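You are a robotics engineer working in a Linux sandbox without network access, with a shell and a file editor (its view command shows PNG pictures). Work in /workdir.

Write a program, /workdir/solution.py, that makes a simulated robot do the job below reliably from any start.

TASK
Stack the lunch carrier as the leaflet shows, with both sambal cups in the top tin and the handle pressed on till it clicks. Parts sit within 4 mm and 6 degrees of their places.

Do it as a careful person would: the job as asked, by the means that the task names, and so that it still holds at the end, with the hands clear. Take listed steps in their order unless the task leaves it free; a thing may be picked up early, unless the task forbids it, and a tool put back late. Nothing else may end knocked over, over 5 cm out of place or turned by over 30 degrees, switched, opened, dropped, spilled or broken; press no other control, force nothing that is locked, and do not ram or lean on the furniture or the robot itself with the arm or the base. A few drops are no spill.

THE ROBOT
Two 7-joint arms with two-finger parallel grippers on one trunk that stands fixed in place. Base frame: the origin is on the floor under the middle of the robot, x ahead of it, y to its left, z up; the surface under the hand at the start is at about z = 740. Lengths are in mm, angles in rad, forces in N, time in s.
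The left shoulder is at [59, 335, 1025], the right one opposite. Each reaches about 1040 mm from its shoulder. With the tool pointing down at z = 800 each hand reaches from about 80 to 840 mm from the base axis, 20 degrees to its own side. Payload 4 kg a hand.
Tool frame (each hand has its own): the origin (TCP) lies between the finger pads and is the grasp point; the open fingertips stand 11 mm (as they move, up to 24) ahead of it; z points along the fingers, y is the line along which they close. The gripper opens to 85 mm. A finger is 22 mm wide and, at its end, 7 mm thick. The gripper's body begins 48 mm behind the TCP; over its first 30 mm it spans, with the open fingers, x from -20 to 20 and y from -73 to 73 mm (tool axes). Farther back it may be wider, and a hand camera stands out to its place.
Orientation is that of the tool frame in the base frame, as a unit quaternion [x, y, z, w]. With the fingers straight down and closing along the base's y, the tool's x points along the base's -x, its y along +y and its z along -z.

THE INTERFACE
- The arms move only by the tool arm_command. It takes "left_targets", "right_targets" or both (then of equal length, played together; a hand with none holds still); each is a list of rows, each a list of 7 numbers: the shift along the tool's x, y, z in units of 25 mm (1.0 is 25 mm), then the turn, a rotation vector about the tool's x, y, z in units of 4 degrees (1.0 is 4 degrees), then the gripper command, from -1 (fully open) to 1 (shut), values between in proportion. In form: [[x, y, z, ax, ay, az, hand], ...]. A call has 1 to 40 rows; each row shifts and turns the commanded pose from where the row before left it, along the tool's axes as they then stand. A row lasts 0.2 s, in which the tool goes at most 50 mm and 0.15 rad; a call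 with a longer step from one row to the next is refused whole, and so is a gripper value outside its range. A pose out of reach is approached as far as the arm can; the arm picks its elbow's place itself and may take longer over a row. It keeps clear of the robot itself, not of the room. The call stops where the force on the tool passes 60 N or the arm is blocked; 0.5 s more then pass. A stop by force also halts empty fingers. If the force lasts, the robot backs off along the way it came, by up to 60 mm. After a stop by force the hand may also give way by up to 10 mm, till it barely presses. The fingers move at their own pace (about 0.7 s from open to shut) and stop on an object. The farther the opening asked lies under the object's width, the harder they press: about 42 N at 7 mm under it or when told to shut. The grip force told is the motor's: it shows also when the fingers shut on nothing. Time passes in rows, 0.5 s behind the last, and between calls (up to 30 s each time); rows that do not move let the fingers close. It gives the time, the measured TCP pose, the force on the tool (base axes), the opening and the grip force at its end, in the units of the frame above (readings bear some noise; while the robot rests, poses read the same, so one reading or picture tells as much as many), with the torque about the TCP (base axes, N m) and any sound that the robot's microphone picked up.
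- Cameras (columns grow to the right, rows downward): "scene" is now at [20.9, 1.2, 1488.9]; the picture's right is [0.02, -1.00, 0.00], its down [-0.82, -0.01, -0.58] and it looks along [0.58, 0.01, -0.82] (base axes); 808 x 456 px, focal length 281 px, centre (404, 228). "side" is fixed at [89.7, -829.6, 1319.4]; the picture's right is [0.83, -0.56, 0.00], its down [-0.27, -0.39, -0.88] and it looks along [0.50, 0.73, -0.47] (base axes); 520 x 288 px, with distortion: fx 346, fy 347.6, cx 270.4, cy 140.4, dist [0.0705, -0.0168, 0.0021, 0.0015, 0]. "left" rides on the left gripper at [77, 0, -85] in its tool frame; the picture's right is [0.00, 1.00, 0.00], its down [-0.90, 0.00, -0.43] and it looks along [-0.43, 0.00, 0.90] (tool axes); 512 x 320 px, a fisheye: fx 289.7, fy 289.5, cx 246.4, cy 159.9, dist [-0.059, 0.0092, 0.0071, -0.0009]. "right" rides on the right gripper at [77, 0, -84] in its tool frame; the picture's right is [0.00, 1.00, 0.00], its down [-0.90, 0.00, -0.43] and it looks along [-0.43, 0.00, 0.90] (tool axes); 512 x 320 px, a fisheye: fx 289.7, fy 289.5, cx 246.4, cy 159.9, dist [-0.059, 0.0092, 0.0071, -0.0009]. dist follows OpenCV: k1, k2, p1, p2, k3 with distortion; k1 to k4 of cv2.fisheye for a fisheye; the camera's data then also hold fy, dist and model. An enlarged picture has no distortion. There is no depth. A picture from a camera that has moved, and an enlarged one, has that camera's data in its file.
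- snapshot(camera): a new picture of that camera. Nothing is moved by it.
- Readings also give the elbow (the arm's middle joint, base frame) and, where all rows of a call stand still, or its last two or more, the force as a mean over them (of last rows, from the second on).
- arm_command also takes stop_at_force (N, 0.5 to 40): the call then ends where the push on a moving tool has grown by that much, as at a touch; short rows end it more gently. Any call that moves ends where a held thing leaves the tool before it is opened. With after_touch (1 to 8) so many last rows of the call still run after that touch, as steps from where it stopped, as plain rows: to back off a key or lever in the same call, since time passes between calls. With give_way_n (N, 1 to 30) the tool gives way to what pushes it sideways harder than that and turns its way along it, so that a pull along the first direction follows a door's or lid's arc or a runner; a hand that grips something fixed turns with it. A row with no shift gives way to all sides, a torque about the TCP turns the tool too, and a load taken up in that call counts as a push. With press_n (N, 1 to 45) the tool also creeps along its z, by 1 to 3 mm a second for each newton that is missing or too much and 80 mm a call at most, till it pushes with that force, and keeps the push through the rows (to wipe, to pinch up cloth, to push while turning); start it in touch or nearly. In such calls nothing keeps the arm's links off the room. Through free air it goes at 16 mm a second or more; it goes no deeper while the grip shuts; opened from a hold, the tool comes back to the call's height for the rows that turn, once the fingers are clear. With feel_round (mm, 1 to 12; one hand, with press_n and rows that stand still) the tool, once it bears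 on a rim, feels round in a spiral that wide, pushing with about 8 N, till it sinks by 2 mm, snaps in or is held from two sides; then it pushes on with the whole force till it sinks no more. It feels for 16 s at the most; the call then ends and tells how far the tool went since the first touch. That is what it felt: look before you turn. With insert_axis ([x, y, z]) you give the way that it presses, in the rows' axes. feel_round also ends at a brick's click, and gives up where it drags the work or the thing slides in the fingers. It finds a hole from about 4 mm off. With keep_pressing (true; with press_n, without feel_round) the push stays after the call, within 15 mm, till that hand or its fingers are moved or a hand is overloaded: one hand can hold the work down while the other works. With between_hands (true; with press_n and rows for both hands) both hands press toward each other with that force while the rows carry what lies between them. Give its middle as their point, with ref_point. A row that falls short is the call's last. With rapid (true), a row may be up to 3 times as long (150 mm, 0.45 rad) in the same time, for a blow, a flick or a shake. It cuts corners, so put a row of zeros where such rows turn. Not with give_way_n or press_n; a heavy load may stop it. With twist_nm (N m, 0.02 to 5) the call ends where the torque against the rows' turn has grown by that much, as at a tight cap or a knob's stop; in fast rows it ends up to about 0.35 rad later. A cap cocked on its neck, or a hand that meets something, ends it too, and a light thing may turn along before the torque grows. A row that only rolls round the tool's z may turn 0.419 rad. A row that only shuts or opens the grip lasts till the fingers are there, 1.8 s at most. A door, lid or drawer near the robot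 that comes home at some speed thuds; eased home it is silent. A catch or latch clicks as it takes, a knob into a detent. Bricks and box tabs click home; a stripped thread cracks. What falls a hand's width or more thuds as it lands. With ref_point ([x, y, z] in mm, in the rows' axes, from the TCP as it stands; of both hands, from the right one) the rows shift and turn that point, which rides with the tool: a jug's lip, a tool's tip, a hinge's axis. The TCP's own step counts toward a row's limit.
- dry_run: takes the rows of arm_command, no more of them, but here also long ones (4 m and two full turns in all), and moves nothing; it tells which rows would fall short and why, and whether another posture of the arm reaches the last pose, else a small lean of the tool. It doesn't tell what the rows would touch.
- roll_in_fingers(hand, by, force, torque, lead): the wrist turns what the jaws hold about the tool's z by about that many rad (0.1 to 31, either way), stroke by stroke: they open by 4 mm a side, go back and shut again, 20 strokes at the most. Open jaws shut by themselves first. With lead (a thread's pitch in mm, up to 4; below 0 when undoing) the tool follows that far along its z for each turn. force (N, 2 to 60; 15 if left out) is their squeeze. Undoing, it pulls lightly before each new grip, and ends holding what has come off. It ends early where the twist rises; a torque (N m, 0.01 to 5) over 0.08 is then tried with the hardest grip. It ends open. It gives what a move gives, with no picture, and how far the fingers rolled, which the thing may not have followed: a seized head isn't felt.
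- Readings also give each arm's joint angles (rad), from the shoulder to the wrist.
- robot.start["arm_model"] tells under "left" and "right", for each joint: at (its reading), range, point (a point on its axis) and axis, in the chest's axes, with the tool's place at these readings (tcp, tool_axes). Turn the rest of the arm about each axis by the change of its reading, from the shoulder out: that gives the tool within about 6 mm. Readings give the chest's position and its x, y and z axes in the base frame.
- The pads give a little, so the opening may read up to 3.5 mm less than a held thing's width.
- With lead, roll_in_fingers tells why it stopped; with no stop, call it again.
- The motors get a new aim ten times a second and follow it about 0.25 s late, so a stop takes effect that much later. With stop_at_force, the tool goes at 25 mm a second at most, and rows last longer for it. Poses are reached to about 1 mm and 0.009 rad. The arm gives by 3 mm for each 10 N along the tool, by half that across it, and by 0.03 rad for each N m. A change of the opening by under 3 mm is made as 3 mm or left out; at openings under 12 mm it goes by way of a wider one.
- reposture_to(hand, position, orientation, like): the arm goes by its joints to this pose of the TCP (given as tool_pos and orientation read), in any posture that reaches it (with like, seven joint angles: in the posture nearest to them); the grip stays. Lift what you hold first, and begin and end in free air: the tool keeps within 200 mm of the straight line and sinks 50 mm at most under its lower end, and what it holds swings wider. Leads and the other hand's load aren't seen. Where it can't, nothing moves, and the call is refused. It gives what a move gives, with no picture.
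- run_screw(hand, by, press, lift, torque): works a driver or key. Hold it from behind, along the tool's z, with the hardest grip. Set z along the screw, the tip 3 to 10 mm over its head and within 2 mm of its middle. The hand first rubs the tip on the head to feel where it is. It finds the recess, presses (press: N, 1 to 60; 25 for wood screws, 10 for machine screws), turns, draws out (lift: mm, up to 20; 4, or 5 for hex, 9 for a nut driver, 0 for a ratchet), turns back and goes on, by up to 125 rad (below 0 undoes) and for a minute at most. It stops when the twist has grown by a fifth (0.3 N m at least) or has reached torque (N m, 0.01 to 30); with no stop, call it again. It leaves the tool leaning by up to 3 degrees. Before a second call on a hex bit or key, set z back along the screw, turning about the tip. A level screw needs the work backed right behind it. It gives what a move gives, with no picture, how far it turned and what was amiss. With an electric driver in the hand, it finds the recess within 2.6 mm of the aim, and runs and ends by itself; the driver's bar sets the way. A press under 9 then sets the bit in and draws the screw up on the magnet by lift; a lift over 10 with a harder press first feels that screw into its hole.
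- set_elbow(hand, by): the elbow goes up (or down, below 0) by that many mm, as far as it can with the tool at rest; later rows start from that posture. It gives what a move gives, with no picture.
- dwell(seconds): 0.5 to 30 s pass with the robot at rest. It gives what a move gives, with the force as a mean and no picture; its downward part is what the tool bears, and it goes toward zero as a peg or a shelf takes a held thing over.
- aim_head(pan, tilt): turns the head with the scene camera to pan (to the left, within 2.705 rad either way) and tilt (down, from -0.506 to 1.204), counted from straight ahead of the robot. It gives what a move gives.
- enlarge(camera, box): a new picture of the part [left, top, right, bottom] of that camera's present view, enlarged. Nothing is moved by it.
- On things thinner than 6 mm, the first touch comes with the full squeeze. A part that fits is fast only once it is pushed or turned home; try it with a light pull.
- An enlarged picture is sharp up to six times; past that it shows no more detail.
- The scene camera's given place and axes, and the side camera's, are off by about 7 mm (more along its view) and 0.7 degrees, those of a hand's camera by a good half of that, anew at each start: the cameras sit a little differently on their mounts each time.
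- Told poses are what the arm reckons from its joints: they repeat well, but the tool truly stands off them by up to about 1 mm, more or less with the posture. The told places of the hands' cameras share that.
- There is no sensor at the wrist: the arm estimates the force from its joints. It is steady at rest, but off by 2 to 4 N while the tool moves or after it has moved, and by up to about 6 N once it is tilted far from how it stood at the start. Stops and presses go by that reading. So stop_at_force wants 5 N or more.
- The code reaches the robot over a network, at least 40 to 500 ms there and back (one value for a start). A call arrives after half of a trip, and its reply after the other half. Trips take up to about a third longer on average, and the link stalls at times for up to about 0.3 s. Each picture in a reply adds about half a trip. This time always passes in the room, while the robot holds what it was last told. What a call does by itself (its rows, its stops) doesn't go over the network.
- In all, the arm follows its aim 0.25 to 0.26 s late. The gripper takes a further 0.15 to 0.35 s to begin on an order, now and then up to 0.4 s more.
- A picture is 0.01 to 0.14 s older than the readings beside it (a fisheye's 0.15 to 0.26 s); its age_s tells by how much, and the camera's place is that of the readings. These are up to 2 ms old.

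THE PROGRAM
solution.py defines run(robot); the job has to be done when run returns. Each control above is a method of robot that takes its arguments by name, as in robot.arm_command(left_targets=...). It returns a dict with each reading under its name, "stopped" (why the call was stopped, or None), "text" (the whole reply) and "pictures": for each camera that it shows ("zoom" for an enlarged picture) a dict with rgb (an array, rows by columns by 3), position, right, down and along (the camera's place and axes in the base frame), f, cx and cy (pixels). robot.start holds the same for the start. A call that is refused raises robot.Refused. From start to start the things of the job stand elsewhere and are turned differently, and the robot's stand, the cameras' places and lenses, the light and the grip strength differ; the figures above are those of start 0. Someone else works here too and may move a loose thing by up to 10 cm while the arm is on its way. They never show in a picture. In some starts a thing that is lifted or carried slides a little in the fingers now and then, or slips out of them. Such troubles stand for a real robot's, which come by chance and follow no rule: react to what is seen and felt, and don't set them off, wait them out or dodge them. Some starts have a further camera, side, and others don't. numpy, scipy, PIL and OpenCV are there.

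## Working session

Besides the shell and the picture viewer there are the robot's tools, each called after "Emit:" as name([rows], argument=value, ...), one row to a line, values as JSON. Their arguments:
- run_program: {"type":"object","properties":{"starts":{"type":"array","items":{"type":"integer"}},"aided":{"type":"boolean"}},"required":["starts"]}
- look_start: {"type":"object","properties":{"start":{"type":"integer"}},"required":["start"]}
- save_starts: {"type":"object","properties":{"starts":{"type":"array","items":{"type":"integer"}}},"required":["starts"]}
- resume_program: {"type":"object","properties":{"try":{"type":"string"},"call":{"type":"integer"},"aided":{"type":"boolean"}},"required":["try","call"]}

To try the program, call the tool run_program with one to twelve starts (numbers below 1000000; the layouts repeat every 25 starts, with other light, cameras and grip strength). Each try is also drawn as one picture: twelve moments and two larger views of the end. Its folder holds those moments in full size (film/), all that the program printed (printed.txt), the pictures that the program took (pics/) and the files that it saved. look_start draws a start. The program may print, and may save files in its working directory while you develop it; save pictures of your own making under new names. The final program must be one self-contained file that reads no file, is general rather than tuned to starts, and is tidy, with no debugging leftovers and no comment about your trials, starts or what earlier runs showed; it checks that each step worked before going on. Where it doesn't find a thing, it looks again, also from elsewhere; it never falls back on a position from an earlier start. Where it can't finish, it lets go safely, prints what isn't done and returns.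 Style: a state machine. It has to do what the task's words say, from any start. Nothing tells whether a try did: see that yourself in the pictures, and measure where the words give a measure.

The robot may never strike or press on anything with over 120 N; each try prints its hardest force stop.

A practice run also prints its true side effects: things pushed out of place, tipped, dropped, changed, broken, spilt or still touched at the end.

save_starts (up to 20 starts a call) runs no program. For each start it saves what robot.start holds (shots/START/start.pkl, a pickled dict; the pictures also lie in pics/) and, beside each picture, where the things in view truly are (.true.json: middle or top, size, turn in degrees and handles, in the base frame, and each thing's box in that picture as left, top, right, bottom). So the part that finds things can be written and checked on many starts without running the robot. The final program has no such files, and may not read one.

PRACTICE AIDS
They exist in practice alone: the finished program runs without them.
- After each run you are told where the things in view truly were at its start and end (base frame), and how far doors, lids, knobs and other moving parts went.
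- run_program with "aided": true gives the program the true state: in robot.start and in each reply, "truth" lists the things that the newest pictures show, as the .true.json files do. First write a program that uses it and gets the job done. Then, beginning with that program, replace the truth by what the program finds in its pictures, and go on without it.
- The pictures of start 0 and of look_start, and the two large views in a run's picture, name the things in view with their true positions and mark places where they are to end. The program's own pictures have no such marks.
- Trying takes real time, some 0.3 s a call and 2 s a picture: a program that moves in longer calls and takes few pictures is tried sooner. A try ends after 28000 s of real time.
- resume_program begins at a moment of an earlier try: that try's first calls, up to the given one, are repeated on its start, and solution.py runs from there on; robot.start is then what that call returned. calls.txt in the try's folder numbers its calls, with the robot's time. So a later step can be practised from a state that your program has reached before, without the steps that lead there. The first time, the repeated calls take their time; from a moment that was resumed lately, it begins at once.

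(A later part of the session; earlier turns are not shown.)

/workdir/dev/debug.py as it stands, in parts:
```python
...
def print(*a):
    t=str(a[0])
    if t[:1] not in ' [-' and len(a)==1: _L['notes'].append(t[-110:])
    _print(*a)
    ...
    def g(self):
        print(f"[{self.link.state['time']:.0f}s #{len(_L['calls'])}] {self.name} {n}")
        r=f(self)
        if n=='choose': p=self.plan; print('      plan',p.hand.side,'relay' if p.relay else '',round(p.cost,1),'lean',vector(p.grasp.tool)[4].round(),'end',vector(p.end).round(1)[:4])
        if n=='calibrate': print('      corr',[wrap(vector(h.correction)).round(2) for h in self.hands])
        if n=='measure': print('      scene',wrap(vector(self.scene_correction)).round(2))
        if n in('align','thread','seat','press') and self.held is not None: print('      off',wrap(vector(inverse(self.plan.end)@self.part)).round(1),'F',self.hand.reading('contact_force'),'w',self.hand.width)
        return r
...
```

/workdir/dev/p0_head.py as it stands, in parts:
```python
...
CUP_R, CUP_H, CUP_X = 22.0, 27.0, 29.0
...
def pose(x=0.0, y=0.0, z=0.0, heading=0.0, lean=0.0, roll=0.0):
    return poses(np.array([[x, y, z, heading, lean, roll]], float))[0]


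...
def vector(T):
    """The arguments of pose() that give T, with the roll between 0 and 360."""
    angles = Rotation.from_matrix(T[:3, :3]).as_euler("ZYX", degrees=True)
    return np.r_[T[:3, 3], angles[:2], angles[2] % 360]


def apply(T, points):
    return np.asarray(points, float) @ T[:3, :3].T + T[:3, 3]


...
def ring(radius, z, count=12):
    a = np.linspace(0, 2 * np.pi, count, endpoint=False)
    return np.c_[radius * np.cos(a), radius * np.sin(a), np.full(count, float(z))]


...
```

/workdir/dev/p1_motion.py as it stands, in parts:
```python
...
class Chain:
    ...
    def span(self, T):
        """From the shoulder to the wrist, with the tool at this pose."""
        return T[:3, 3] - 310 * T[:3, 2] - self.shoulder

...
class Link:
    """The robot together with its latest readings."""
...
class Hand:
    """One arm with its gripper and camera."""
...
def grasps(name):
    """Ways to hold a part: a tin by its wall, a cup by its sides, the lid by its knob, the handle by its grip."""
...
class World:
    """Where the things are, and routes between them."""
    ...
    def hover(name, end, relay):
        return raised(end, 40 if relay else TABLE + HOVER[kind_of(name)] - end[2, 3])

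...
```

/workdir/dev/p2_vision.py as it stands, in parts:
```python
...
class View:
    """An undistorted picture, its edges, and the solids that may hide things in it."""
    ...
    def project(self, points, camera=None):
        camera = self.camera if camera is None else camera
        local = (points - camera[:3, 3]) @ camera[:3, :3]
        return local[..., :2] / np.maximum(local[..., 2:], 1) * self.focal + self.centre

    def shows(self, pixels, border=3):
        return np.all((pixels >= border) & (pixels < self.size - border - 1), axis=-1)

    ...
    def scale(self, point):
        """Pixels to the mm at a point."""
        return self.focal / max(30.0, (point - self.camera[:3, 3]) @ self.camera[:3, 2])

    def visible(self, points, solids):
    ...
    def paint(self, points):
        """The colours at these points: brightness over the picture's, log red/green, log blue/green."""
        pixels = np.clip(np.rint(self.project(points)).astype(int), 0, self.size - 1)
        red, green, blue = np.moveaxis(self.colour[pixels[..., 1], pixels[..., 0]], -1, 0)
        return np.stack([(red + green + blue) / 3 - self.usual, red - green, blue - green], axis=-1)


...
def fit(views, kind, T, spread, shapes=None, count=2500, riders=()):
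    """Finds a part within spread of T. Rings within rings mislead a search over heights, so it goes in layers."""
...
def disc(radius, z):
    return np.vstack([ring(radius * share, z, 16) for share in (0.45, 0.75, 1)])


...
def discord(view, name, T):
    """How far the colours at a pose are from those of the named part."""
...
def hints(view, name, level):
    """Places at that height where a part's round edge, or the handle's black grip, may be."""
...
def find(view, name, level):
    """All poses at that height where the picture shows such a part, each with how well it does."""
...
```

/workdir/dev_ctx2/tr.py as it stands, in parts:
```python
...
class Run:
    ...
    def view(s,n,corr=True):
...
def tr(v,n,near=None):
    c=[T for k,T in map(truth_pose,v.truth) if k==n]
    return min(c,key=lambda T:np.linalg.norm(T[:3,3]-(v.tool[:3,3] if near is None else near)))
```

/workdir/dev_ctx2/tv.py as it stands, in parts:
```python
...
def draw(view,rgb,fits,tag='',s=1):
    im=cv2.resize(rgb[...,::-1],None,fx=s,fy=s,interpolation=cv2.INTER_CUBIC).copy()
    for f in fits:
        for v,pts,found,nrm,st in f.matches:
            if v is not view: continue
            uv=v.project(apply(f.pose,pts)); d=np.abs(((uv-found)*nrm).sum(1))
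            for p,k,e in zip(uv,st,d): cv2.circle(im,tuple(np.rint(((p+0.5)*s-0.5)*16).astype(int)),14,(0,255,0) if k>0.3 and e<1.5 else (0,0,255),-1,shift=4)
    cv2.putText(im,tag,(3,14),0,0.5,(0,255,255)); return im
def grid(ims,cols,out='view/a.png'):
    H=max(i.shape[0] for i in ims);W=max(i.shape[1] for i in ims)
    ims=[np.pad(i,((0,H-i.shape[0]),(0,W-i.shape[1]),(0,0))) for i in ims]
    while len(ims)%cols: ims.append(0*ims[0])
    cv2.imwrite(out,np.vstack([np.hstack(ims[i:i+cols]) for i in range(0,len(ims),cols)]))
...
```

```bash
cd /workdir && sed -n 296,312p dev/p3_job.py; cat dev/debug.py; cat dev/tr.py; cat dev/tv.py; cat dev/tf.py; ls runs; ls runs/011_start21 | head -20
```

```text
                self.first_leaflet = leaflet
        self.note_parts(views, carrier=True)
        if world.frame is None:
            return self.sweep
        if self.held is None and self.name not in world.loose:
            return self.inspect if self.plan else self.sweep
        if self.held is None and self.lost_at is not None:
            if np.linalg.norm(world.loose[self.name][:2, 3] - self.lost_at) < 10:
                return self.sweep
        return self.prepare

    def sweep(self):
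        """Looks over the table with the hands' cameras, from where the part in work was lost outward."""
        world, start = self.world, (500, 0) if self.lost_at is None else self.lost_at
        spots = corners((500, 740), (-470, -150, 150, 470), (TABLE,))
        missing = {self.name} | ({"frame"} if world.frame is None else set())
        for spot in sorted(spots, key=lambda spot: np.linalg.norm(spot[:2] - start)):


# ---- DEV ONLY: logging
import pickle as _pk, time as _tm, traceback as _tb
np.set_printoptions(suppress=True, linewidth=200)
_L = dict(calls=[], fits=0, notes=[])
_print=print
def print(*a):
    t=str(a[0])
    if t[:1] not in ' [-' and len(a)==1: _L['notes'].append(t[-110:])
    _print(*a)
def _tp(t):
    n=t['name']; x,y,z=t['centre']
    if 'handle' in n:
        if t['tilt']>45: T=resting('handle',x,y,t['yaw']); T[2,3]=z-1.2
        else: T=pose(x,y,z+24,t['yaw'])
        T[:2,3]+=24*T[:2,2]
        return 'handle',T
    k=[k for k in TINS+('cup','lid','frame') if k in n]
    if not k: return None,None
    n=k[0]; T=resting(n,x,y,t['yaw']); T[2,3]+=z-TABLE-{'frame':123.5,'cup':13.5,'lid':16}.get(n,23)
    return kind_of(n),T
_call=Link.call
def _c(self,control,**a):
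    r=_call(self,control,**a)
    _L['calls'].append((control,a,{k:({c:{q:w for q,w in p.items() if q!='rgb'} for c,p in v.items()} if k=='pictures' else v) for k,v in r.items()}))
    if r.get('truth'): _L['truth']=r['truth']
    if r.get('heard'): print('      heard',r['heard'])
    if r.get('stopped') and 'as much as was asked' not in r['stopped']: print('      STOPPED',r['stopped'])
    return r
Link.call=_c
_fit=fit
def fit(views,kind,T,spread,*a,**k):
    f=_fit(views,kind,T,spread,*a,**k)
    if not _L.get('quiet'):
        c=[P for n,P in map(_tp,_L.get('truth',[])) if n==kind]; e=''
        if c:
            P=min(c,key=lambda P:gap(P,f.pose)[0]); e=f" err {(f.pose[:3,3]-P[:3,3]).round(1)} {wrap(heading_of(f.pose)-heading_of(P),180)*(kind in('tin','frame','handle')):.1f}"
        print(f"      fit#{len(_L['calls'])} {kind} s{spread[0]} sup {f.support:.2f} d {wrap(vector(inverse(T)@f.pose)).round(1)}{e}")
    return f
_np=Job.note_parts
def _n(self,views,carrier):
    _L['quiet']=1; s=_np(self,views,carrier); _L['quiet']=0
    print('      seen',len(s),'of',len(self.world.loose)+1,'missing',set(self.world.loose)-s); return s
Job.note_parts=_n
def _wrap(n):
    f=getattr(Job,n)
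    def g(self):
        print(f"[{self.link.state['time']:.0f}s #{len(_L['calls'])}] {self.name} {n}")
        r=f(self)
        if n=='choose': p=self.plan; print('      plan',p.hand.side,'relay' if p.relay else '',round(p.cost,1),'lean',vector(p.grasp.tool)[4].round(),'end',vector(p.end).round(1)[:4])
        if n=='calibrate': print('      corr',[wrap(vector(h.correction)).round(2) for h in self.hands])
        if n=='measure': print('      scene',wrap(vector(self.scene_correction)).round(2))
        if n in('align','thread','seat','press') and self.held is not None: print('      off',wrap(vector(inverse(self.plan.end)@self.part)).round(1),'F',self.hand.reading('contact_force'),'w',self.hand.width)
        return r
    g.__name__=n; setattr(Job,n,g)
for _n_ in 'survey sweep calibrate measure choose look take carry set_down align thread seat pull_nearer press release inspect finish recover give_up'.split(): _wrap(_n_)
def run(robot):
    try: Job(robot).run()
    except Exception: print(_tb.format_exc())
    finally: _pk.dump((robot.start,_L['calls']),open('calls.pkl','wb')); print('-'*2000); print('t',round(_L['calls'][-1][2].get('time',0)),'calls',len(_L['calls'])); _print('\n'.join(_L['notes'][-8:]))
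exec(open('dev/tv.py').read())
import glob
class Run:
    def __init__(s,d):
        s.d=d; s.start,s.calls=pickle.load(open(d+'/calls.pkl','rb'))
        t=open(d+'/printed.txt').read()
        m=re.findall(r'corr \[array\(\[(.*?)\]\), array\(\[(.*?)\]\)',t); s.corr={k:pose(*eval(v)) for k,v in zip(('left','right'),m[-1])} if m else {}
        m=re.findall(r'scene \[(.*?)\]',t); s.corr['scene']=pose(*map(float,m[-1].split())) if m else np.eye(4)
        s.files=sorted(glob.glob(d+'/pics/*_zoom.png')); s.z=[i+1 for i,c in enumerate(s.calls) if c[0]=='enlarge']
    def view(s,n,corr=True):
        c,a,r=s.calls[n-1]; p=dict(r['pictures']['zoom']); p['rgb']=cv2.imread(s.files[s.z.index(n)])[...,::-1].copy(); side=a['camera']
        st={}
        for q in s.calls[:n]: st.update(q[2])
        sol=[]
        if side!='scene':
            T=np.eye(4); T[:3,:3]=Rotation.from_quat(st[side+'_orientation']).as_matrix(); T[:3,3]=st[side+'_tool_pos']; sol=[(st[side+'_grip_width'],T)]
        v=View(p,s.corr.get(side,np.eye(4)) if corr else np.eye(4),sol); v.rgb=p['rgb']; v.truth=st.get('truth'); v.tool=sol and sol[0][1]; v.side=side
        return v
def tr(v,n,near=None):
    c=[T for k,T in map(truth_pose,v.truth) if k==n]
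    return min(c,key=lambda T:np.linalg.norm(T[:3,3]-(v.tool[:3,3] if near is None else near)))
import pickle,json,time,sys,re
exec(open('dev/p0_head.py').read()+open('dev/p1_motion.py').read()+open('dev/p2_vision.py').read())
np.set_printoptions(suppress=True,linewidth=160)
def truth_pose(t):
    n=t['name']; x,y,z=t['centre']
    if 'handle' in n:
        if t['tilt']>45: T=resting('handle',x,y,t['yaw']); T[2,3]=z-1.2
        else: T=pose(x,y,z,t['yaw'])
        T[:2,3]+=24*T[:2,2]
        if t['tilt']<=45: T[2,3]+=24
        return 'handle',T
    n=[k for k in TINS+('cup','lid','frame','leaflet') if k in n][0]
    if n=='leaflet': return n,None
    T=resting(n,x,y,t['yaw']); T[2,3]+=(t['foot_top_z'][0]+t['foot_top_z'][1])/2-TABLE-{'frame':123.5,'cup':13.5,'lid':16}.get(n,23)
    return n,T
def draw(view,rgb,fits,tag='',s=1):
    im=cv2.resize(rgb[...,::-1],None,fx=s,fy=s,interpolation=cv2.INTER_CUBIC).copy()
    for f in fits:
        for v,pts,found,nrm,st in f.matches:
            if v is not view: continue
            uv=v.project(apply(f.pose,pts)); d=np.abs(((uv-found)*nrm).sum(1))
            for p,k,e in zip(uv,st,d): cv2.circle(im,tuple(np.rint(((p+0.5)*s-0.5)*16).astype(int)),14,(0,255,0) if k>0.3 and e<1.5 else (0,0,255),-1,shift=4)
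    cv2.putText(im,tag,(3,14),0,0.5,(0,255,255)); return im
def grid(ims,cols,out='view/a.png'):
    H=max(i.shape[0] for i in ims);W=max(i.shape[1] for i in ims)
    ims=[np.pad(i,((0,H-i.shape[0]),(0,W-i.shape[1]),(0,0))) for i in ims]
    while len(ims)%cols: ims.append(0*ims[0])
    cv2.imwrite(out,np.vstack([np.hstack(ims[i:i+cols]) for i in range(0,len(ims),cols)]))
def near_truth(e,n,P):
    c=[truth_pose(t) for t in e['truth']]; c=[T for k,T in c if k==n.split()[0]]
    return min(c,key=lambda T:np.linalg.norm(T[:3,3]-P))
exec(open('dev/tv.py').read())
def test(views,truth,tag):
    out=tag; t0=time.time()
    for n in TINS+('cup 1','lid','frame','handle'):
        Ts=[T for k,T in map(truth_pose,truth) if k==n.split()[0]]
        if not Ts: continue
        R=sorted([r for v in views for r in find(v,n,resting(n,0,0)[2,3])],key=lambda r:-r[0])
        good=[];bad=[]
        for q,P in R:
            T=min(Ts,key=lambda T:np.linalg.norm(T[:2,3]-P[:2,3])); d=np.linalg.norm(T[:2,3]-P[:2,3])
            a=0 if n in('cup 1','lid') else wrap(heading_of(P)-heading_of(T),360 if n=='handle' else 180)
            (good if d<35 and (n!='handle' or abs(a)<30) else bad).append((q,d,a))
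        out+=f" |{n[:2]} "+(f"{good[0][0]:.2f}"+(f"({good[0][2]:.0f})" if abs(good[0][2])>3 else '') if good else 'MISS')+(f" x{bad[0][0]:.2f}" if bad else '')
    print(out,f'{time.time()-t0:.0f}s',flush=True)
for s in range(25,31):
    L=[r for tag,r,last in pickle.load(open(f'runs/008_start{s}/log.pkl','rb')) if tag=='half']
    test([View(r['pictures']['zoom']) for r in L],L[0]['truth']+[t for t in L[1]['truth'] if t not in L[0]['truth']],str(s))
003_start0
004_start0
005_start0
006_start0
007_start0
008_start25
008_start26
008_start27
008_start28
008_start29
008_start30
009_start21
010_start21
011_start0
011_start10
011_start19
011_start21
calls.pkl
calls.txt
film
film.png
pics
printed.txt
solution.py
```

```bash
cd /workdir && cat dev/t8.py; cat dev/tplan.py; cut -c1-200 runs/011_start21/printed.txt | sed -n 1,400p | tail -150
```

```text
exec(open('dev/tr.py').read())
rng=np.random.default_rng(0)
for d,held,tab in (('011_start21',((248,),(250,251),(257,),(284,),(385,)),(241,243,294,296,378,380)),('011_start0',((295,),(297,),(314,),(316,317),(333,)),(288,290,307,309)),('011_start19',((318,),(333,),(335,)),(302,304,311,313,326,328))):
    R=Run('runs/'+d)
    for ns in held:
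        vs=[R.view(n) for n in ns]; T=tr(vs[0],'handle'); o=[]
        for k in range(8):
            f=fit(vs,'handle',T@pose(*rng.uniform(-2.5,2.5,6)),(4,4,4,4,4,4)); o.append(np.r_[f.support*10,wrap(vector(inverse(T)@f.pose))])
        print(ns,'held',np.median(o,0).round(1),np.ptp(o,axis=0).round(1))
    for n in tab:
        v=R.view(n); T=tr(v,'handle'); o=[]
        for k in range(5):
            a=rng.uniform(-8,8,3); f=fit([v],'handle',resting('handle',*(T[:2,3]+a[:2]),heading_of(T)+a[2]),(14,0,14,0,14,0)); o.append(np.r_[f.support*10,wrap(vector(inverse(T)@f.pose))])
        print(n,'table',np.median(o,0).round(1),np.ptp(o,axis=0).round(1))
import pickle,json,time,sys
exec(open('dev/p0_head.py').read()+open('dev/p1_motion.py').read()+open('dev/p2_vision.py').read())
class FR:
    def __init__(s,d): s.start=d
def truth_pose(t):
    n=t['name']; x,y,z=t['centre']
    if 'handle' in n:
        T=resting('handle',x,y,t['yaw']); T[:2,3]+=24*T[:2,2]; return 'handle',T
    n=[k for k in TINS+('cup','lid','frame') if k in n][0]
    return n,resting(n,x,y,t['yaw'])
def setup(s,rng=None):
    d=pickle.load(open(f'shots/{s}/start.pkl','rb')); link=Link(FR(d)); hands=[Hand(link,'left'),Hand(link,'right')]
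    w=World(); c=0; w.leaflet=find_leaflet(View(d['pictures']['scene']))
    for t in json.load(open(f'shots/{s}/pics/000_scene.true.json'))['things']:
        if 'leaflet' in t['name']: continue
        if rng: t['yaw']=rng.uniform(-180,180)
        n,T=truth_pose(t)
        if n=='cup': c+=1; n=f'cup {c}'
        if n=='frame': w.frame=T
        else: w.loose[n]=T
    w.known_table=[T[:2,3] for T in w.loose.values()]
    return link,hands,w
def put(link,h,q,T):
    link.state[h.side+'_joint angles']=q; link.state[h.side+'_tool_pos']=T[:3,3]; link.state[h.side+'_orientation']=Rotation.from_matrix(T[:3,:3]).as_quat()
def goto(link,w,h,T,body,wo=()):
    r=w.route(h,h.joints,h.pose,T,body,w.obstacles(wo))
    if r is None: return False
    put(link,h,r[1],T); return True
def straight(link,h,T):
    r=h.chain.follow(h.joints,line(h.pose,T))
    if r is None: print('NO LINE'); return
    put(link,h,r[0],T)
if __name__=='__main__':
  rng=np.random.default_rng(int(sys.argv[1])) if int(sys.argv[1]) else None
  for s in eval(sys.argv[2]):
    link,hands,w=setup(s,rng); out=f'{s}:'; t0=time.time()
    for h in hands: goto(link,w,h,h.home,gripper_outline(85)); h.home_joints=h.joints
    for n in ORDER:
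        for k in range(2):
            p=w.plan(hands,n,w.loose[n],w.ends(n)) or w.plan_relay(hands,n,w.loose[n])
            if p is None: out+=f' {n}=FAIL'; w.stacked[n]=seat_of(n); del w.loose[n]; break
            h=p.hand; pick=w.loose[n]@pose(heading=p.turn)@p.grasp.tool
            goto(link,w,h,w.look_pose(h,n,w.loose[n],pick),gripper_outline(p.grasp.opening)); goto(link,w,h,backed(pick),gripper_outline(p.grasp.opening)); straight(link,h,pick)
            over=w.hover(n,p.end,p.relay)@p.grasp.tool
            goto(link,w,h,over,w.carried(n,p.grasp),(n,)); straight(link,h,p.end@p.grasp.tool); straight(link,h,over)
            out+=f" {n[:2]}{'>' if p.relay else '='}{h.side[0]}{p.cost:.1f}"
            if p.relay: w.loose[n]=p.end
            else:
                w.stacked[n]=seat_of(n); del w.loose[n]
                if n=='green':
                    F=w.handier_frame(hands)
                    if F is not None: out+=f' [{(vector(F)-vector(w.frame))[[0,1,3]].round()}]'; w.frame=F
            if not goto(link,w,h,h.home,gripper_outline(30)): out+='!'; put(link,h,h.home_joints,h.home)
            if not p.relay: break
    print(out,f'{time.time()-t0:.0f}s',flush=True)
[596s #279] handle survey
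      seen 1 of 1 missing set()
[603s #282] handle choose
      plan left relay 0 lean -0.0 end [630. 120. 748.  45.]
[603s #282] handle carry
[613s #283] handle set_down
      fit#284 handle s4 sup 0.76 d [-0.7  0.1 -0.3  0.2 -0.1 -0.7] err [ 0.2 -1.6 -0.5] -0.7
      fit#284 handle s10 sup 0.82 d [-0.4 -0.3 -0.6 -0.3  0.3 -0.9] err [ 0.2 -1.1 -0.8] -0.3
[622s #288] handle survey
      seen 2 of 2 missing set()
[632s #292] handle choose
      plan left  0.8 lean 0.0 end [ 467.2    2.6 1027.    88. ]
[632s #292] handle look
      fit#294 handle s14 sup 0.74 d [-2.7  0.1 -0.3  3.1 -0.4  1.1] err [-2.3 -2.7  0.3] -0.7
      fit#296 handle s4 sup 0.82 d [ 1.7 -1.2  0.4  1.9 -0.7 -1.2] err [-0.8 -1.7 -0.8] -1.5
[644s #296] handle take
      fit#301 handle s4 sup 0.80 d [ 1.8 -1.8  0.1 -5.6 -0.   1.2] err [ 0.2 -0.3 -2.8] -0.3
      fit#301 handle s10 sup 0.79 d [ 1.8 -1.9  0.  -5.7  0.   1.2] err [ 0.2 -0.2 -2.9] -0.2
      fit#301 handle s18 sup 0.80 d [-0.2  1.4  0.8  0.4 -2.   0.3] err [-0.8 -2.5  0.2] -2.6
[653s #301] handle carry
[662s #302] handle align
      fit#304 handle s4 sup 0.74 d [ 0.   3.3  1.5  0.6 -0.3 -1.3] err [-1.2 -0.5  1.9] -0.7
      fit#304 handle s10 sup 0.77 d [0.1 2.5 1.7 0.7 0.  0.6] err [-0.5 -0.4  2.1] -0.6
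      fit#304 handle s18 sup 0.62 d [ 0.4  1.8  0.7 17.5 -6.6 20.2] err [ 0.2 -0.2  1. ] 16.2
      fit#304 lid s4 sup 0.53 d [ 0.7 -0.3  0.   0.   0.   0. ] err [5.4 4.8 0. ] 0.0
      off [-0.5 -0.9 29.4 -0.1  0.  -0.1] F [-0.4 -2.8  0.7] w 15.6
[668s #307] handle thread
      fit#312 handle s4 sup 0.72 d [ 0.  -1.4 -0.4 -0.1  0.3  2.3] err [ 1.1 -0.5  2.3] -0.3
      fit#312 handle s10 sup 0.72 d [ 0.  -1.4 -0.4 -0.1  0.3  2.4] err [ 1.2 -0.5  2.3] -0.3
      fit#312 handle s18 sup 0.70 d [ 1.7 -8.5 -4.4 14.4 -5.7 22.1] err [ 8.4  1.  -1.7] 14.2
      off [ 0.   0.3 30.4  0.3  0.1 -0.1] F [-0.1 -3.   2. ] w 15.6
[680s #315] handle align
      fit#317 handle s4 sup 0.78 d [-0.3 -0.4 -0.3 -0.1 -0.2  0.2] err [ 0.6 -1.1  2. ] -0.8
      fit#317 handle s10 sup 0.77 d [-0.4  0.6 -0.5 -0.1 -0.4 -1.8] err [-0.4 -1.1  1.9] -0.8
      fit#317 handle s18 sup 0.76 d [-0.4  0.6 -0.5 -0.1 -0.4 -1.9] err [-0.4 -1.1  1.8] -0.8
      fit#317 lid s4 sup 0.59 d [-0.5  0.4  0.   0.   0.   0. ] err [5.  4.3 0. ] 0.0
      off [-0.1  0.6 30.   0.2 -0.   0.1] F [ 0.2 -2.5  2.2] w 15.6
[683s #318] handle thread
      fit#321 handle s4 sup 0.73 d [ 0.1 -0.1  0.3 -0.   0.  -0. ] err [ 0.1 -1.1  2.4] -0.4
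      fit#321 handle s10 sup 0.77 d [ 0.2 -0.6  0.1 -0.3  0.2 -0.1] err [ 0.7 -1.   2.1] -0.7
      fit#321 handle s18 sup 0.73 d [ 0.  -0.2  0.3 -0.1  0.   0. ] err [ 0.2 -1.1  2.4] -0.4
      off [-0.1  0.  29.7  0.2  0.  -0.1] F [ 1.  -2.5  0.7] w 15.6
[692s #323] handle align
      fit#325 handle s4 sup 0.78 d [0.  0.1 0.1 0.1 0.  0.1] err [ 0.1 -1.3  1.8] -0.8
      fit#325 handle s10 sup 0.77 d [-0.  -0.   0.1  0.1 -0.   0.1] err [ 0.1 -1.3  1.8] -0.8
      fit#325 handle s18 sup 0.78 d [-0.  -0.   0.1  0.1 -0.   0.1] err [ 0.1 -1.3  1.8] -0.8
      fit#325 lid s4 sup 0.56 d [ 0.3 -0.5  0.   0.   0.   0. ] err [5.5 4.7 0. ] 0.0
      off [-0.4 -0.5 29.3 -0.2  0.1 -0. ] F [-0.5 -2.2  0.5] w 15.6
[697s #328] handle thread
      fit#332 handle s4 sup 0.75 d [ 0.4  0.2 -0.  -0.  -0.  -0. ] err [ 0.3 -0.6  2.5] -1.0
      fit#332 handle s10 sup 0.77 d [ 0.4  0.3 -0.   0.  -0.  -0.1] err [ 0.2 -0.6  2.5] -0.9
      fit#332 handle s18 sup 0.78 d [ 0.4  0.3  0.   0.  -0.  -0.1] err [ 0.1 -0.6  2.5] -0.9
handle, thread: it does not go over the uprights
[706s #333] handle recover
[706s #333] handle survey
      seen 1 of 1 missing set()
[712s #336] handle choose
      plan left  0 lean -0.0 end [ 467.6    3.1 1027.    88. ]
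[712s #336] handle carry
[720s #337] handle align
      fit#339 handle s4 sup 0.77 d [ 0.2 -0.8  0.2  3.1  0.3  3.2] err [ 0.8 -0.7  1.7] -0.8
      fit#339 handle s10 sup 0.71 d [ 0.5  0.9  0.3  7.5 -0.7  2.5] err [-0.9 -0.3  1.8] 3.6
      fit#339 handle s18 sup 0.75 d [  2.  -12.5  -5.1   8.1  -1.4  19.3] err [12.5  0.8 -3.7] 4.3
      fit#339 lid s4 sup 0.56 d [-0.3  0.5  0.   0.   0.   0. ] err [5.  4.4 0. ] 0.0
      off [ 0.  -0.1 30.  -0.1  0.1 -0.3] F [-0.1 -3.1  1.8] w 15.6
[724s #340] handle thread
      fit#343 handle s4 sup 0.73 d [-0.3  0.7 -0.3 -0.  -0.3 -1.8] err [-0.7 -0.5  2.4] -0.2
      fit#343 handle s10 sup 0.73 d [-0.3  0.8 -0.3 -0.  -0.3 -1.8] err [-0.8 -0.5  2.4] -0.2
      fit#343 handle s18 sup 0.80 d [-0.2 -0.2 -0.1 -0.  -0.1  0.2] err [ 0.2 -0.4  2.6] -0.2
      off [-0.1 -0.  30.4  0.1 -0.   0.1] F [ 0.3 -2.3  0.7] w 15.6
[732s #345] handle align
      fit#347 handle s4 sup 0.82 d [ 0.4 -0.1  0.1  0.  -0.1 -0.1] err [ 0.2 -0.8  2.5] -0.9
      fit#347 lid s4 sup 0.50 d [ 0.2 -0.7  0.   0.   0.   0. ] err [5.6 4.6 0. ] 0.0
      off [-0.   0.7 30.1  0.1 -0.1 -0. ] F [ 0.  -3.1  0.5] w 15.6
[736s #349] handle thread
      fit#352 handle s4 sup 0.77 d [-0.4  0.  -0.5 -0.1 -0.1  0.2] err [-0.5 -0.5  2.6] -1.0
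      fit#352 handle s10 sup 0.77 d [-0.4  0.1 -0.5 -0.1 -0.1  0.2] err [-0.5 -0.5  2.6] -1.0
      fit#352 handle s18 sup 0.77 d [-0.4  0.  -0.5 -0.2 -0.1  0.3] err [-0.5 -0.5  2.6] -1.1
      off [ 0.5 -0.8 30.7  0.  -0.1  0.3] F [-0.6 -3.9 -0.2] w 15.6
[747s #356] handle align
      fit#358 handle s4 sup 0.81 d [-0.   0.1  0.5 -0.   0.  -0. ] err [ 0.4 -0.5  2.2] -1.0
      fit#358 lid s4 sup 0.54 d [-0.2  0.1  0.   0.   0.   0. ] err [5.6 4.4 0. ] 0.0
      off [ 0.1  0.5 29.8 -0.1 -0.2  0.2] F [-1.2 -3.4  1.2] w 15.6
[749s #359] handle thread
      fit#362 handle s4 sup 0.73 d [ 0.3  0.7 -0.4  0.1 -0.3 -1.7] err [-1.  -0.5  2.5] -0.7
      fit#362 handle s10 sup 0.78 d [ 0.9  0.7 -0.2  3.1 -0.6 -0.3] err [-1.   0.1  2.7] 2.2
      fit#362 handle s18 sup 0.78 d [ 0.4 -0.3 -0.2  0.2 -0.1  0.3] err [ 0.  -0.4  2.7] -0.7
handle, thread: it does not go over the uprights
[756s #363] handle recover
[756s #363] handle survey
      seen 0 of 1 missing set()
[759s #366] handle choose
      plan left relay 0.8 lean -1.0 end [650. -80. 748.  45.]
[759s #366] handle carry
[766s #367] handle set_down
      fit#368 handle s4 sup 0.83 d [-0.2 -0.7 -0.1 -0.   0.6  1.1] err [ 0.5 -1.5 -1.1] 0.5
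[775s #372] handle survey
      seen 1 of 2 missing {'handle'}
[795s #376] handle choose
      plan right  0.4 lean 0.0 end [ 467.7    2.8 1027.    88. ]
[795s #376] handle look
      fit#378 handle s14 sup 0.81 d [ 1.2 -0.6 -1.  -0.9 -0.4  0.7] err [ 0.2 -0.5 -0.4] -0.3
      fit#380 handle s4 sup 0.81 d [-0.4 -1.2 -0.5  0.6  0.1 -0.5] err [-0.5 -0.3 -1.6] -0.3
[807s #380] handle take
      fit#385 handle s4 sup 0.91 d [ 0.   0.8  0.2  0.8 -0.5  0.8] err [-0.2  0.4 -1.7] -0.8
[815s #385] handle carry
      heard thud
      STOPPED stopped in row 8 (right hand): the held thing left the tool; the commanded pose is now the measured one
handle, carry: the right arm was stopped in row 8 (right hand): the held thing left the tool; the commanded pose is now the measured one
[818s #386] handle recover
[822s #388] handle survey
      seen 1 of 1 missing set()
[826s #391] handle inspect
      fit#393 lid s5 sup 0.98 d [-4.7  5.4  0.   0.   0.   0. ] err [-0.  -0.2  0. ] 0.0
      fit#393 frame s3 sup 0.00 d [0. 0. 0. 0. 0. 0.] err [ 0.1 -0.7  0.5] -0.0
      fit#393 lid s20 sup 0.98 d [-4.7  5.4  0.   0.   0.   0. ] err [-0.  -0.2  0. ] 0.0
      fit#393 frame s3 sup 0.00 d [0. 0. 0. 0. 0. 0.] err [ 0.1 -0.7  0.5] -0.0
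      fit#393 lid s20 sup 0.97 d [-1.7  7.9  0.   0.   0.   0. ] err [-0.  -0.2  0. ] -0.0
      fit#393 frame s3 sup 0.00 d [0. 0. 0. 0. 0. 0.] err [-0.5 -1.4  0.5] 30.0
      fit#393 lid s20 sup 0.98 d [-6.2  1.7  0.   0.   0.   0. ] err [ 0.  -0.2  0. ] 0.0
      fit#393 frame s3 sup 0.00 d [-0.  0.  0.  0.  0.  0.] err [ 1.  -0.5  0.5] -30.0
      fit#393 lid s20 sup 0.98 d [2.2 8.5 0.  0.  0.  0. ] err [ 0.  -0.1  0. ] -0.0
      fit#393 frame s3 sup 0.00 d [0. 0. 0. 0. 0. 0.] err [-0.7 -2.2  0.5] 60.0
      fit#393 lid s20 sup 0.98 d [-5.5 -2.1  0.   0.   0.   0. ] err [ 0.  -0.1  0. ] 0.0
      fit#393 frame s3 sup 0.00 d [0. 0. 0. 0. 0. 0.] err [ 1.8 -0.7  0.5] -60.0
      fit#393 lid s20 sup 0.97 d [5.9 7.  0.  0.  0.  0. ] err [ 0.  -0.1  0. ] -0.0
      fit#393 frame s3 sup 0.00 d [-0.  0.  0.  0.  0.  0.] err [-0.4 -3.   0.5] 90.0
      fit#393 lid s5 sup 0.90 d [-4.7  5.4  0.   0.   0.   0. ] err [ 0.  -0.1  0. ] 0.0
      fit#393 frame s3 sup 0.82 d [-0.2  0.   0.   0.   0.   0. ] err [ 0.1 -0.8  0.5] 0.0
      fit#393 handle s3 sup 0.16 d [-2.2 -0.7 -3.2 -1.6  0.1 -0.1] err [-177.    61.2  276. ] 42.4
      fit#393 handle s10 sup 0.33 d [  9.2  -1.6 -20.4   2.3  11.4  -1.9] err [-175.6   72.5  258.8] 46.4
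handle, inspect: it is not seen in the carrier
[834s #393] handle sweep
      seen 0 of 1 missing set()
      seen 0 of 1 missing set()
      seen 0 of 1 missing set()
      seen 0 of 1 missing set()
      seen 0 of 1 missing set()
      seen 1 of 2 missing set()
[869s #407] handle choose
      plan right relay 6.1 lean 1.0 end [650.  60. 748.  45.]
[874s #408] handle look
      fit#410 handle s14 sup 0.32 d [ 15.1   0.    9.2  -3.6 -11.2   4. ] err [ 145.8 -728.5   -0.4] 74.7
handle, look: it is not where it was last seen
[880s #410] handle recover
[880s #410] handle survey
      seen 1 of 1 missing set()
[886s #413] handle inspect
      fit#415 lid s5 sup 0.98 d [-0.   0.1  0.   0.   0.   0. ] err [-0.1 -0.2  0. ] 0.0
      fit#415 frame s3 sup 0.00 d [0. 0. 0. 0. 0. 0.] err [-0.  -0.9  0.5] 0.0
```

```bash
cd /workdir && cat > dev/t9.py <<'E'
exec(open('dev/tr.py').read())
ims=[]
for d,ns in (('011_start21',(250,251)),('011_start0',(316,317)),('011_start19',(334,335))):
    R=Run('runs/'+d); print([z for z in R.z if z>ns[0]-8][:8])
    for n in ns:
        if n not in R.z: continue
        v=R.view(n); ims.append(draw(v,v.rgb,[],f'{d} {n}')); print(v.rgb.shape, v.scale(tr(v,'handle')[:3,3]))
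grid(ims,2)
E
python3 dev/t9.py; grep -n -A12 "handle align" runs/011_start19/printed.txt | cut -c1-160 | head -40;  grep -n -A12 "handle align" runs/011_start0/printed.txt | cut -c1-160 | head -30
```

```text
[243, 248, 250, 251, 257, 260, 261, 265]
(512, 512, 3) 2.835234804240041
(512, 512, 3) 4.159149727834244
[309, 314, 316, 317, 324, 333]
(512, 512, 3) 2.692196990575561
(512, 512, 3) 4.256728992520772
[328, 333, 335, 342, 343, 345, 347, 352]
(512, 512, 3) 2.724602165538117
352:[750s #368] handle align
353-      fit#370 handle s4 sup 0.82 d [ 1.   1.2  1.6  0.5 -0.4  0.5] err [ 0.4 -2.3  0.7] -0.6
354-      fit#370 lid s4 sup 0.55 d [-1.4 -0.9  0.   0.   0.   0. ] err [ 1.1 -1.3  0. ] 0.0
355-      off [ 0.2  0.6 30.   0.   0.3 -0.1] F [ 0.5 -0.2 -0.8] w 15.7
356-[752s #372] handle thread
357-      fit#375 handle s4 sup 0.82 d [-0.4 -0.6 -0.3 -0.1  0.2 -0.3] err [-0.1 -2.7  0.2] -1.2
358-      off [ 0.6 -0.2  9.4 -0.  -0.5 -0.1] F [ 0.4 -2.   0.5] w 15.7
359-[756s #375] handle seat
360-      off [-0.3 -0.1  1.8  0.1 -0.3 -0.1] F [ 1.5 -0.5  6.2] w 15.7
361-[758s #376] handle press
362-      heard snap
363-      off [-0.2 -0.2  0.8  0.2 -0.4 -0.6] F [ 1.7 -1.6  3.6] w 15.7
364-[772s #379] handle release
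285:[667s #315] handle align
286-      fit#317 handle s4 sup 0.85 d [ 0.1 -0.4  0.7 -0.6  0.2  0.2] err [ 1.5  0.8 -0.4] -0.5
287-      fit#317 lid s4 sup 0.49 d [-0.3 -1.   0.   0.   0.   0. ] err [2.5 0.2 0. ] 0.0
288-      off [-0.5  0.3 31.  -0.1  0.  -0.1] F [-0.9  1.1  2.9] w 15.6
289-[671s #320] handle thread
290-      fit#324 handle s4 sup 0.84 d [ 0.2 -0.3 -0.6 -0.2  0.1  0. ] err [ 1.   0.9 -0.6] -0.3
291-      off [ 0.6  0.1  8.9 -0.1  0.1 -0. ] F [0.6 0.5 2.1] w 15.6
292-[676s #324] handle seat
293-      off [ 0.1 -0.2  1.1 -0.1  0.  -0.4] F [-1.9  1.9  4.5] w 15.6
294-[679s #325] handle press
295-      heard snap
296-      off [ 0.6  0.2 -0.2  0.1  0.1 -0.5] F [1.1 4.6 2. ] w 15.6
297-[704s #330] handle release
```

View /workdir/view/a.png

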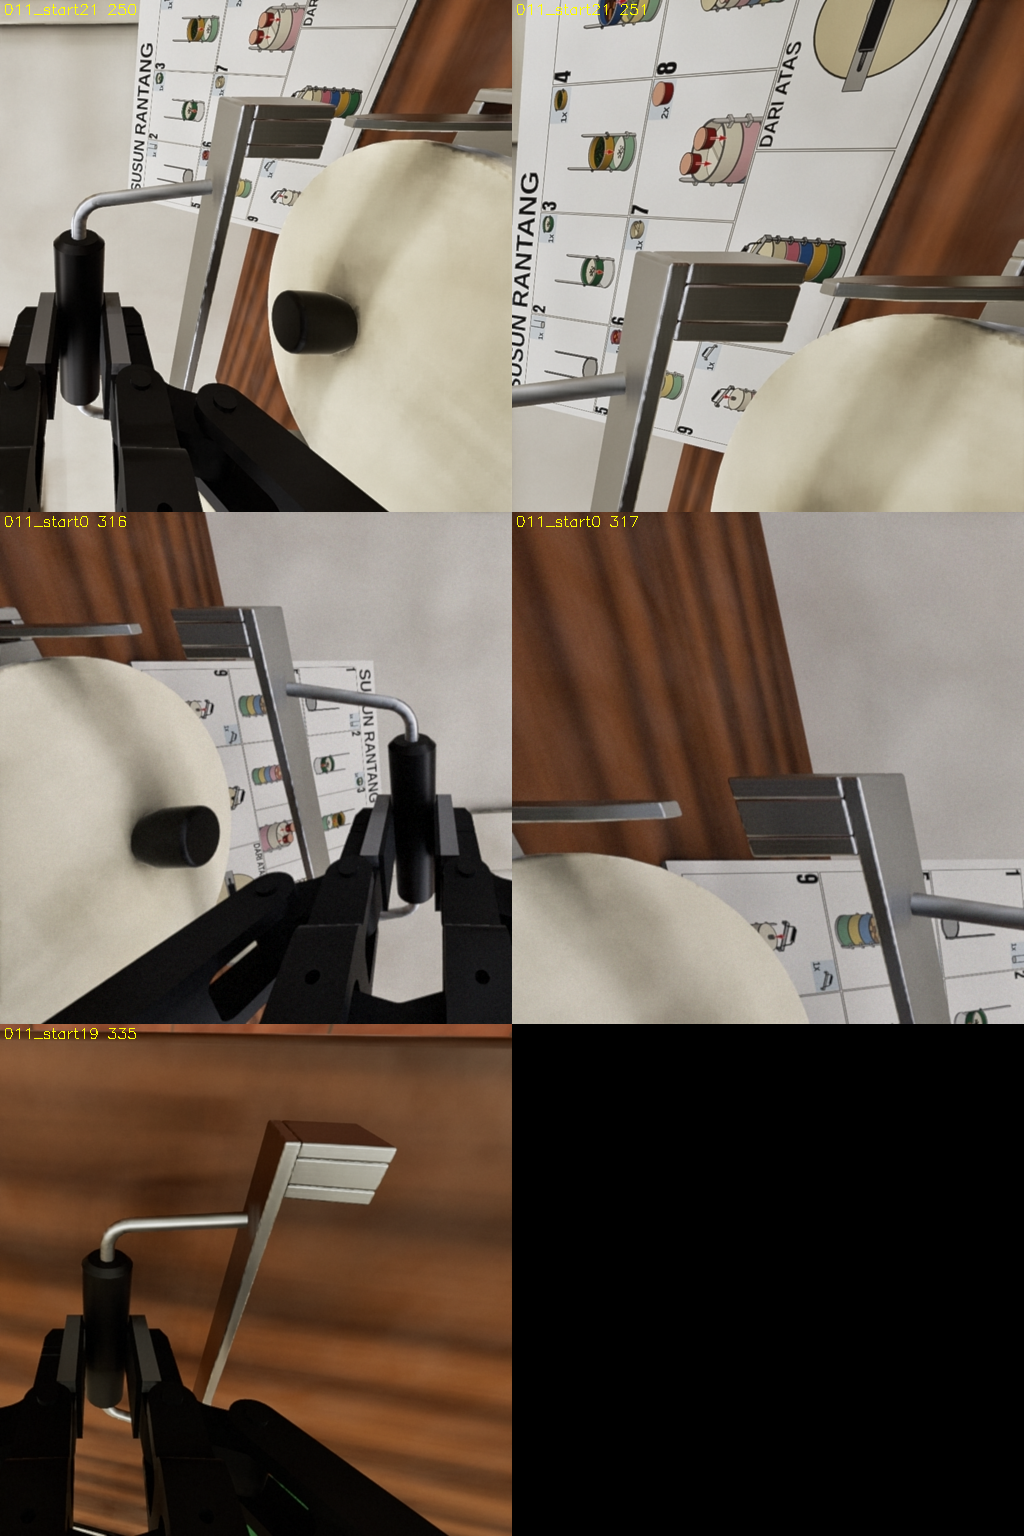

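```bash
cd /workdir && grep -n -E "cup 2|plan |no way" runs/011_start10/printed.txt | cut -c1-150 | sed -n 8,45p; cat > dev/t10.py <<'E'
exec(open('dev/tr.py').read())
R=Run('runs/011_start19'); ims=[]
zs=[n for n in R.z if R.calls[n-1][1]['camera']=='scene']; print(zs)
for n in zs[:4]:
    v=R.view(n,n>20); 
    for k,T in map(truth_pose,v.truth):
        if k=='cup':
            px=v.project(T[:3,3]); 
            if v.shows(px):
                h=hints(v,'cup',767.); d=np.linalg.norm(h[:,:2]-T[:2,3],axis=1)
                print(n,T[:3,3].round(),'hint rank',d.argmin(),d.min().round(),'discord',round(discord(v,'cup',pose(*h[d.argmin()])),2), [(round(q,2),P[:2,3].round()) for q,P in find(v,'cup',767.)])
                x,y=px.astype(int); ims.append(cv2.resize(np.pad(v.rgb,((40,40),(40,40),(0,0)))[y:y+80,x:x+80,::-1],None,fx=3,fy=3,interpolation=cv2.INTER_CUBIC))
grid(ims,4)
E
python3 dev/t10.py
```

```text
183:[489s #210] cup 2 survey
185:[496s #213] cup 2 choose
186:      plan right  3.2 lean -10.0 end [ 679.3 -101.1  946.    98. ]
187:[496s #213] cup 2 look
190:[507s #217] cup 2 take
192:[516s #222] cup 2 carry
193:cup 2, carry: no way for the right arm
194:[516s #222] cup 2 recover
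195:[516s #222] cup 2 survey
197:[521s #225] cup 2 choose
198:      plan right relay 0 lean -10.0 end [510.   0. 767.   0.]
199:[521s #225] cup 2 carry
200:[532s #226] cup 2 set_down
202:[542s #233] cup 2 survey
204:[547s #236] cup 2 choose
205:      plan right  2.8 lean -10.0 end [ 679.3 -101.1  946.    98. ]
206:[547s #236] cup 2 look
209:[560s #240] cup 2 take
211:[568s #245] cup 2 carry
212:cup 2, carry: no way for the right arm
213:[568s #245] cup 2 recover
214:[568s #245] cup 2 survey
216:[575s #248] cup 2 choose
217:      plan right relay 0 lean -10.0 end [510.   0. 767.   0.]
218:[575s #248] cup 2 carry
219:[585s #249] cup 2 set_down
221:[595s #255] cup 2 survey
223:[600s #258] cup 2 choose
224:      plan right  2.9 lean -10.0 end [ 679.3 -101.1  946.    98. ]
225:[600s #258] cup 2 look
228:[612s #262] cup 2 take
230:[620s #267] cup 2 carry
231:cup 2, carry: no way for the right arm
232:[620s #267] cup 2 recover
233:[620s #267] cup 2 survey
235:[626s #270] cup 2 choose
236:      plan right relay 0 lean -11.0 end [510.   0. 767.   0.]
237:[626s #270] cup 2 carry
[5, 6, 24, 25, 55, 56, 86, 87, 114, 115, 141, 142, 171, 172, 194, 195, 199, 200, 217, 218, 235, 236, 257, 258, 272, 273, 299, 300, 308, 309, 323, 324, 342, 343, 357, 358]
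6 [ 561. -383.  767.] hint rank 0 16.0 discord 0.08 [(np.float64(0.86), array([ 547., -389.]))]
6 [ 732. -400.  767.] hint rank 1 18.0 discord 0.27 [(np.float64(0.86), array([ 547., -389.]))]
25 [ 561. -383.  767.] hint rank 0 3.0 discord 0.16 [(np.float64(0.78), array([ 560., -384.]))]
25 [ 732. -400.  767.] hint rank 1 2.0 discord 0.38 [(np.float64(0.78), array([ 560., -384.]))]
```

View /workdir/view/a.png

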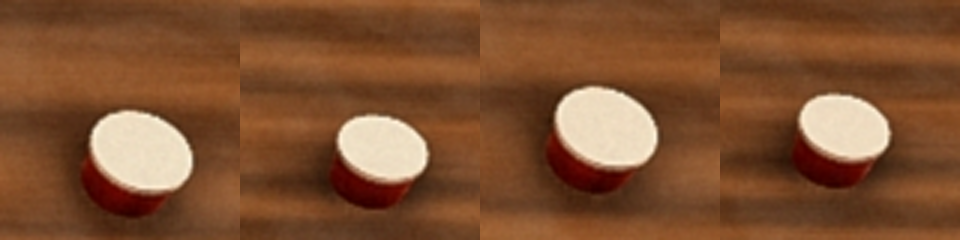

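```bash
cd /workdir && cat > dev/t10.py <<'E'
exec(open('dev/tr.py').read())
def show(v,tag):
    for k,T in map(truth_pose,v.truth):
        if k=='cup' and v.shows(v.project(T[:3,3]),20) and T[2,3]<800:
            h=hints(v,'cup',767.); P=pose(*h[np.linalg.norm(h[:,:2]-T[:2,3],axis=1).argmin()])
            f=fit([v],'cup',P,(6,6,0,0,0,0),None,200); o=[]
            for patch in (disc(15,0),ring(CUP_R-1,-17,24),ring(20.2,-14,24)):
                pts=apply(f.pose,patch); pts=pts[v.visible(pts,[('cup',f.pose)])]; o.append(np.median(v.paint(pts),0).round(2)); o.append(len(pts))
            print(tag,T[:2,3].round(),round(f.support,2),*o)
for d in (19,21,0,10):
    R=Run(f'runs/011_start{d}')
    for n in [n for n in R.z if R.calls[n-1][1]['camera']=='scene'][2:4]: show(R.view(n),d)
for s in range(25,31):
    L=[r for tag,r,last in pickle.load(open(f'runs/008_start{s}/log.pkl','rb')) if tag=='half']
    for r in L:
        v=View(r['pictures']['zoom']); v.truth=r['truth']; show(v,s)
E
python3 dev/t10.py
cat > dev/t11.py <<'E'
exec(open('dev/tr.py').read())
R=Run('runs/011_start10')
class FR:
    def __init__(s,d): s.start=d
link=Link(FR(R.start)); h=Hand(link,'right')
for c in R.calls[:222]: link.state.update(c[2])
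print(h.joints, vector(h.pose))
w=World(); g=[g for g in grasps('cup 2') if abs(vector(g.tool)[4]+10)<.1][0]
end=pose(679.3,-101.1,946,98)
over=w.hover('cup 2',end,False)@g.tool
print(np.linalg.norm(h.chain.span(over)),vector(over),np.linalg.norm(h.chain.span(end@g.tool)))
for c in R.calls[:222][::-1]:
    if c[2].get('truth'):
        print([(t['name'],t['centre'],t['yaw']) for t in c[2]['truth'] if 'frame' in t['name']]); 
        if any('frame' in t['name'] for t in c[2]['truth']): break
E
python3 dev/t11.py; sed -n 186,193p runs/011_start10/printed.txt; grep -n -B1 -A3 pull_nearer runs/011_start10/printed.txt
```

```text
19 [ 561. -383.] 1.0 [ 1.11  0.07 -0.13] 48 [-0.67  1.22 -0.38] 14 [-0.8   1.44 -0.35] 12
19 [ 732. -400.] 0.98 [ 1.11  0.07 -0.12] 48 [-0.82  1.49 -0.34] 13 [-0.78  1.49 -0.31] 13
21 [ 614. -347.] 1.0 [ 1.15  0.17 -0.14] 48 [-0.77  1.32 -0.33] 13 [-0.63  1.45 -0.25] 13
21 [ 615. -439.] 0.99 [ 1.15  0.16 -0.14] 48 [-0.6   1.23 -0.27] 14 [-0.64  1.51 -0.25] 12
0 [ 679. -459.] 0.99 [ 1.19  0.09 -0.04] 48 [-0.76  1.28 -0.17] 14 [-0.74  1.52 -0.16] 12
0 [ 648. -311.] 0.99 [ 1.19  0.08 -0.04] 48 [-0.88  1.48 -0.18] 13 [-0.86  1.49 -0.15] 12
10 [ 762. -486.] 1.0 [ 1.17  0.04 -0.07] 48 [-0.7   1.24 -0.35] 14 [-0.79  1.49 -0.2 ] 13
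10 [ 659. -440.] 1.0 [ 1.16  0.05 -0.08] 48 [-0.65  1.26 -0.32] 14 [-0.7   1.42 -0.32] 12
25 [ 679. -459.] 1.0 [ 1.24  0.17 -0.12] 48 [-0.76  1.4  -0.16] 14 [-0.77  1.52 -0.11] 12
25 [ 648. -311.] 0.99 [ 1.23  0.18 -0.12] 48 [-0.74  1.18 -0.17] 13 [-0.7   1.37 -0.16] 12
26 [ 868. -415.] 0.99 [ 1.35  0.11 -0.13] 48 [-0.54  1.16 -0.38] 14 [-0.64  1.42 -0.28] 13
26 [ 733. -569.] 0.99 [ 1.36  0.11 -0.12] 48 [-0.67  1.04 -0.31] 14 [-0.72  1.42 -0.21] 13
27 [ 600. -281.] 1.0 [ 1.1   0.18 -0.16] 48 [-0.75  1.51 -0.24] 13 [-0.66  1.48 -0.28] 12
27 [ 615. -376.] 0.98 [ 1.1   0.18 -0.16] 48 [-0.8  1.4 -0.2] 13 [-0.77  1.52 -0.16] 12
28 [ 728. -220.] 1.0 [ 1.09  0.1  -0.08] 48 [-0.71  1.2  -0.34] 14 [-0.82  1.44 -0.27] 13
28 [ 444. -252.] 1.0 [ 1.08  0.11 -0.08] 48 [-0.76  1.14 -0.25] 13 [-0.89  1.29 -0.26] 11
29 [ 723. -384.] 0.95 [ 1.07  0.09 -0.05] 48 [-0.74  1.23 -0.3 ] 14 [-0.78  1.51 -0.32] 13
29 [ 731. -507.] 1.0 [ 1.08  0.07 -0.04] 48 [-0.76  1.32 -0.27] 14 [-0.84  1.54 -0.24] 13
30 [ 590. -249.] 1.0 [ 1.09  0.11 -0.07] 48 [-0.75  1.01 -0.22] 14 [-0.79  1.31 -0.24] 12
30 [ 700. -268.] 1.0 [ 1.08  0.11 -0.07] 48 [-0.68  1.12 -0.25] 14 [-0.79  1.33 -0.23] 12
[-0.14   1.101  0.276  0.862 -0.333  1.051  0.393] [ 759.6        -485.6         794.5          -0.00977266   -9.64152241  180.11587593]
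716.1933123401731 [ 679.63834018 -103.50741544 1009.78730854   98.          -10.          180.        ] 695.7207143124557
[('lunch carrier frame', [675.0, -73.0, 863.0], 99.0)]
      plan right  3.2 lean -10.0 end [ 679.3 -101.1  946.    98. ]
[496s #213] cup 2 look
      fit#215 cup s14 sup 1.00 d [-7.3  9.2 -0.8  0.   0.   0. ] err [-0.1 -0.1 -0.3] 0.0
      fit#217 cup s4 sup 1.00 d [-0.   0.6  0.1  0.   0.   0. ] err [-0.1  0.5 -0.1] 0.0
[507s #217] cup 2 take
      fit#222 cup s4 sup 0.95 d [-0.3  0.9 -0.3  0.   0.1  0. ] err [-1.4  0.3 -0.9] 0.0
[516s #222] cup 2 carry
cup 2, carry: no way for the right arm
43-      off [-0.4  0.6 -0.8  0.2 -0.1  0.2] F [ 0.2 -0.4  2.1] w 4.0
44:[123s #46] green pull_nearer
45-[126s #47] green release
46-[130s #49] green inspect
47-      fit#51 tin s5 sup 0.97 d [0.7 1.6 0.  0.3 0.  0. ] err [-0.6  0.7  0. ] -0.8
```

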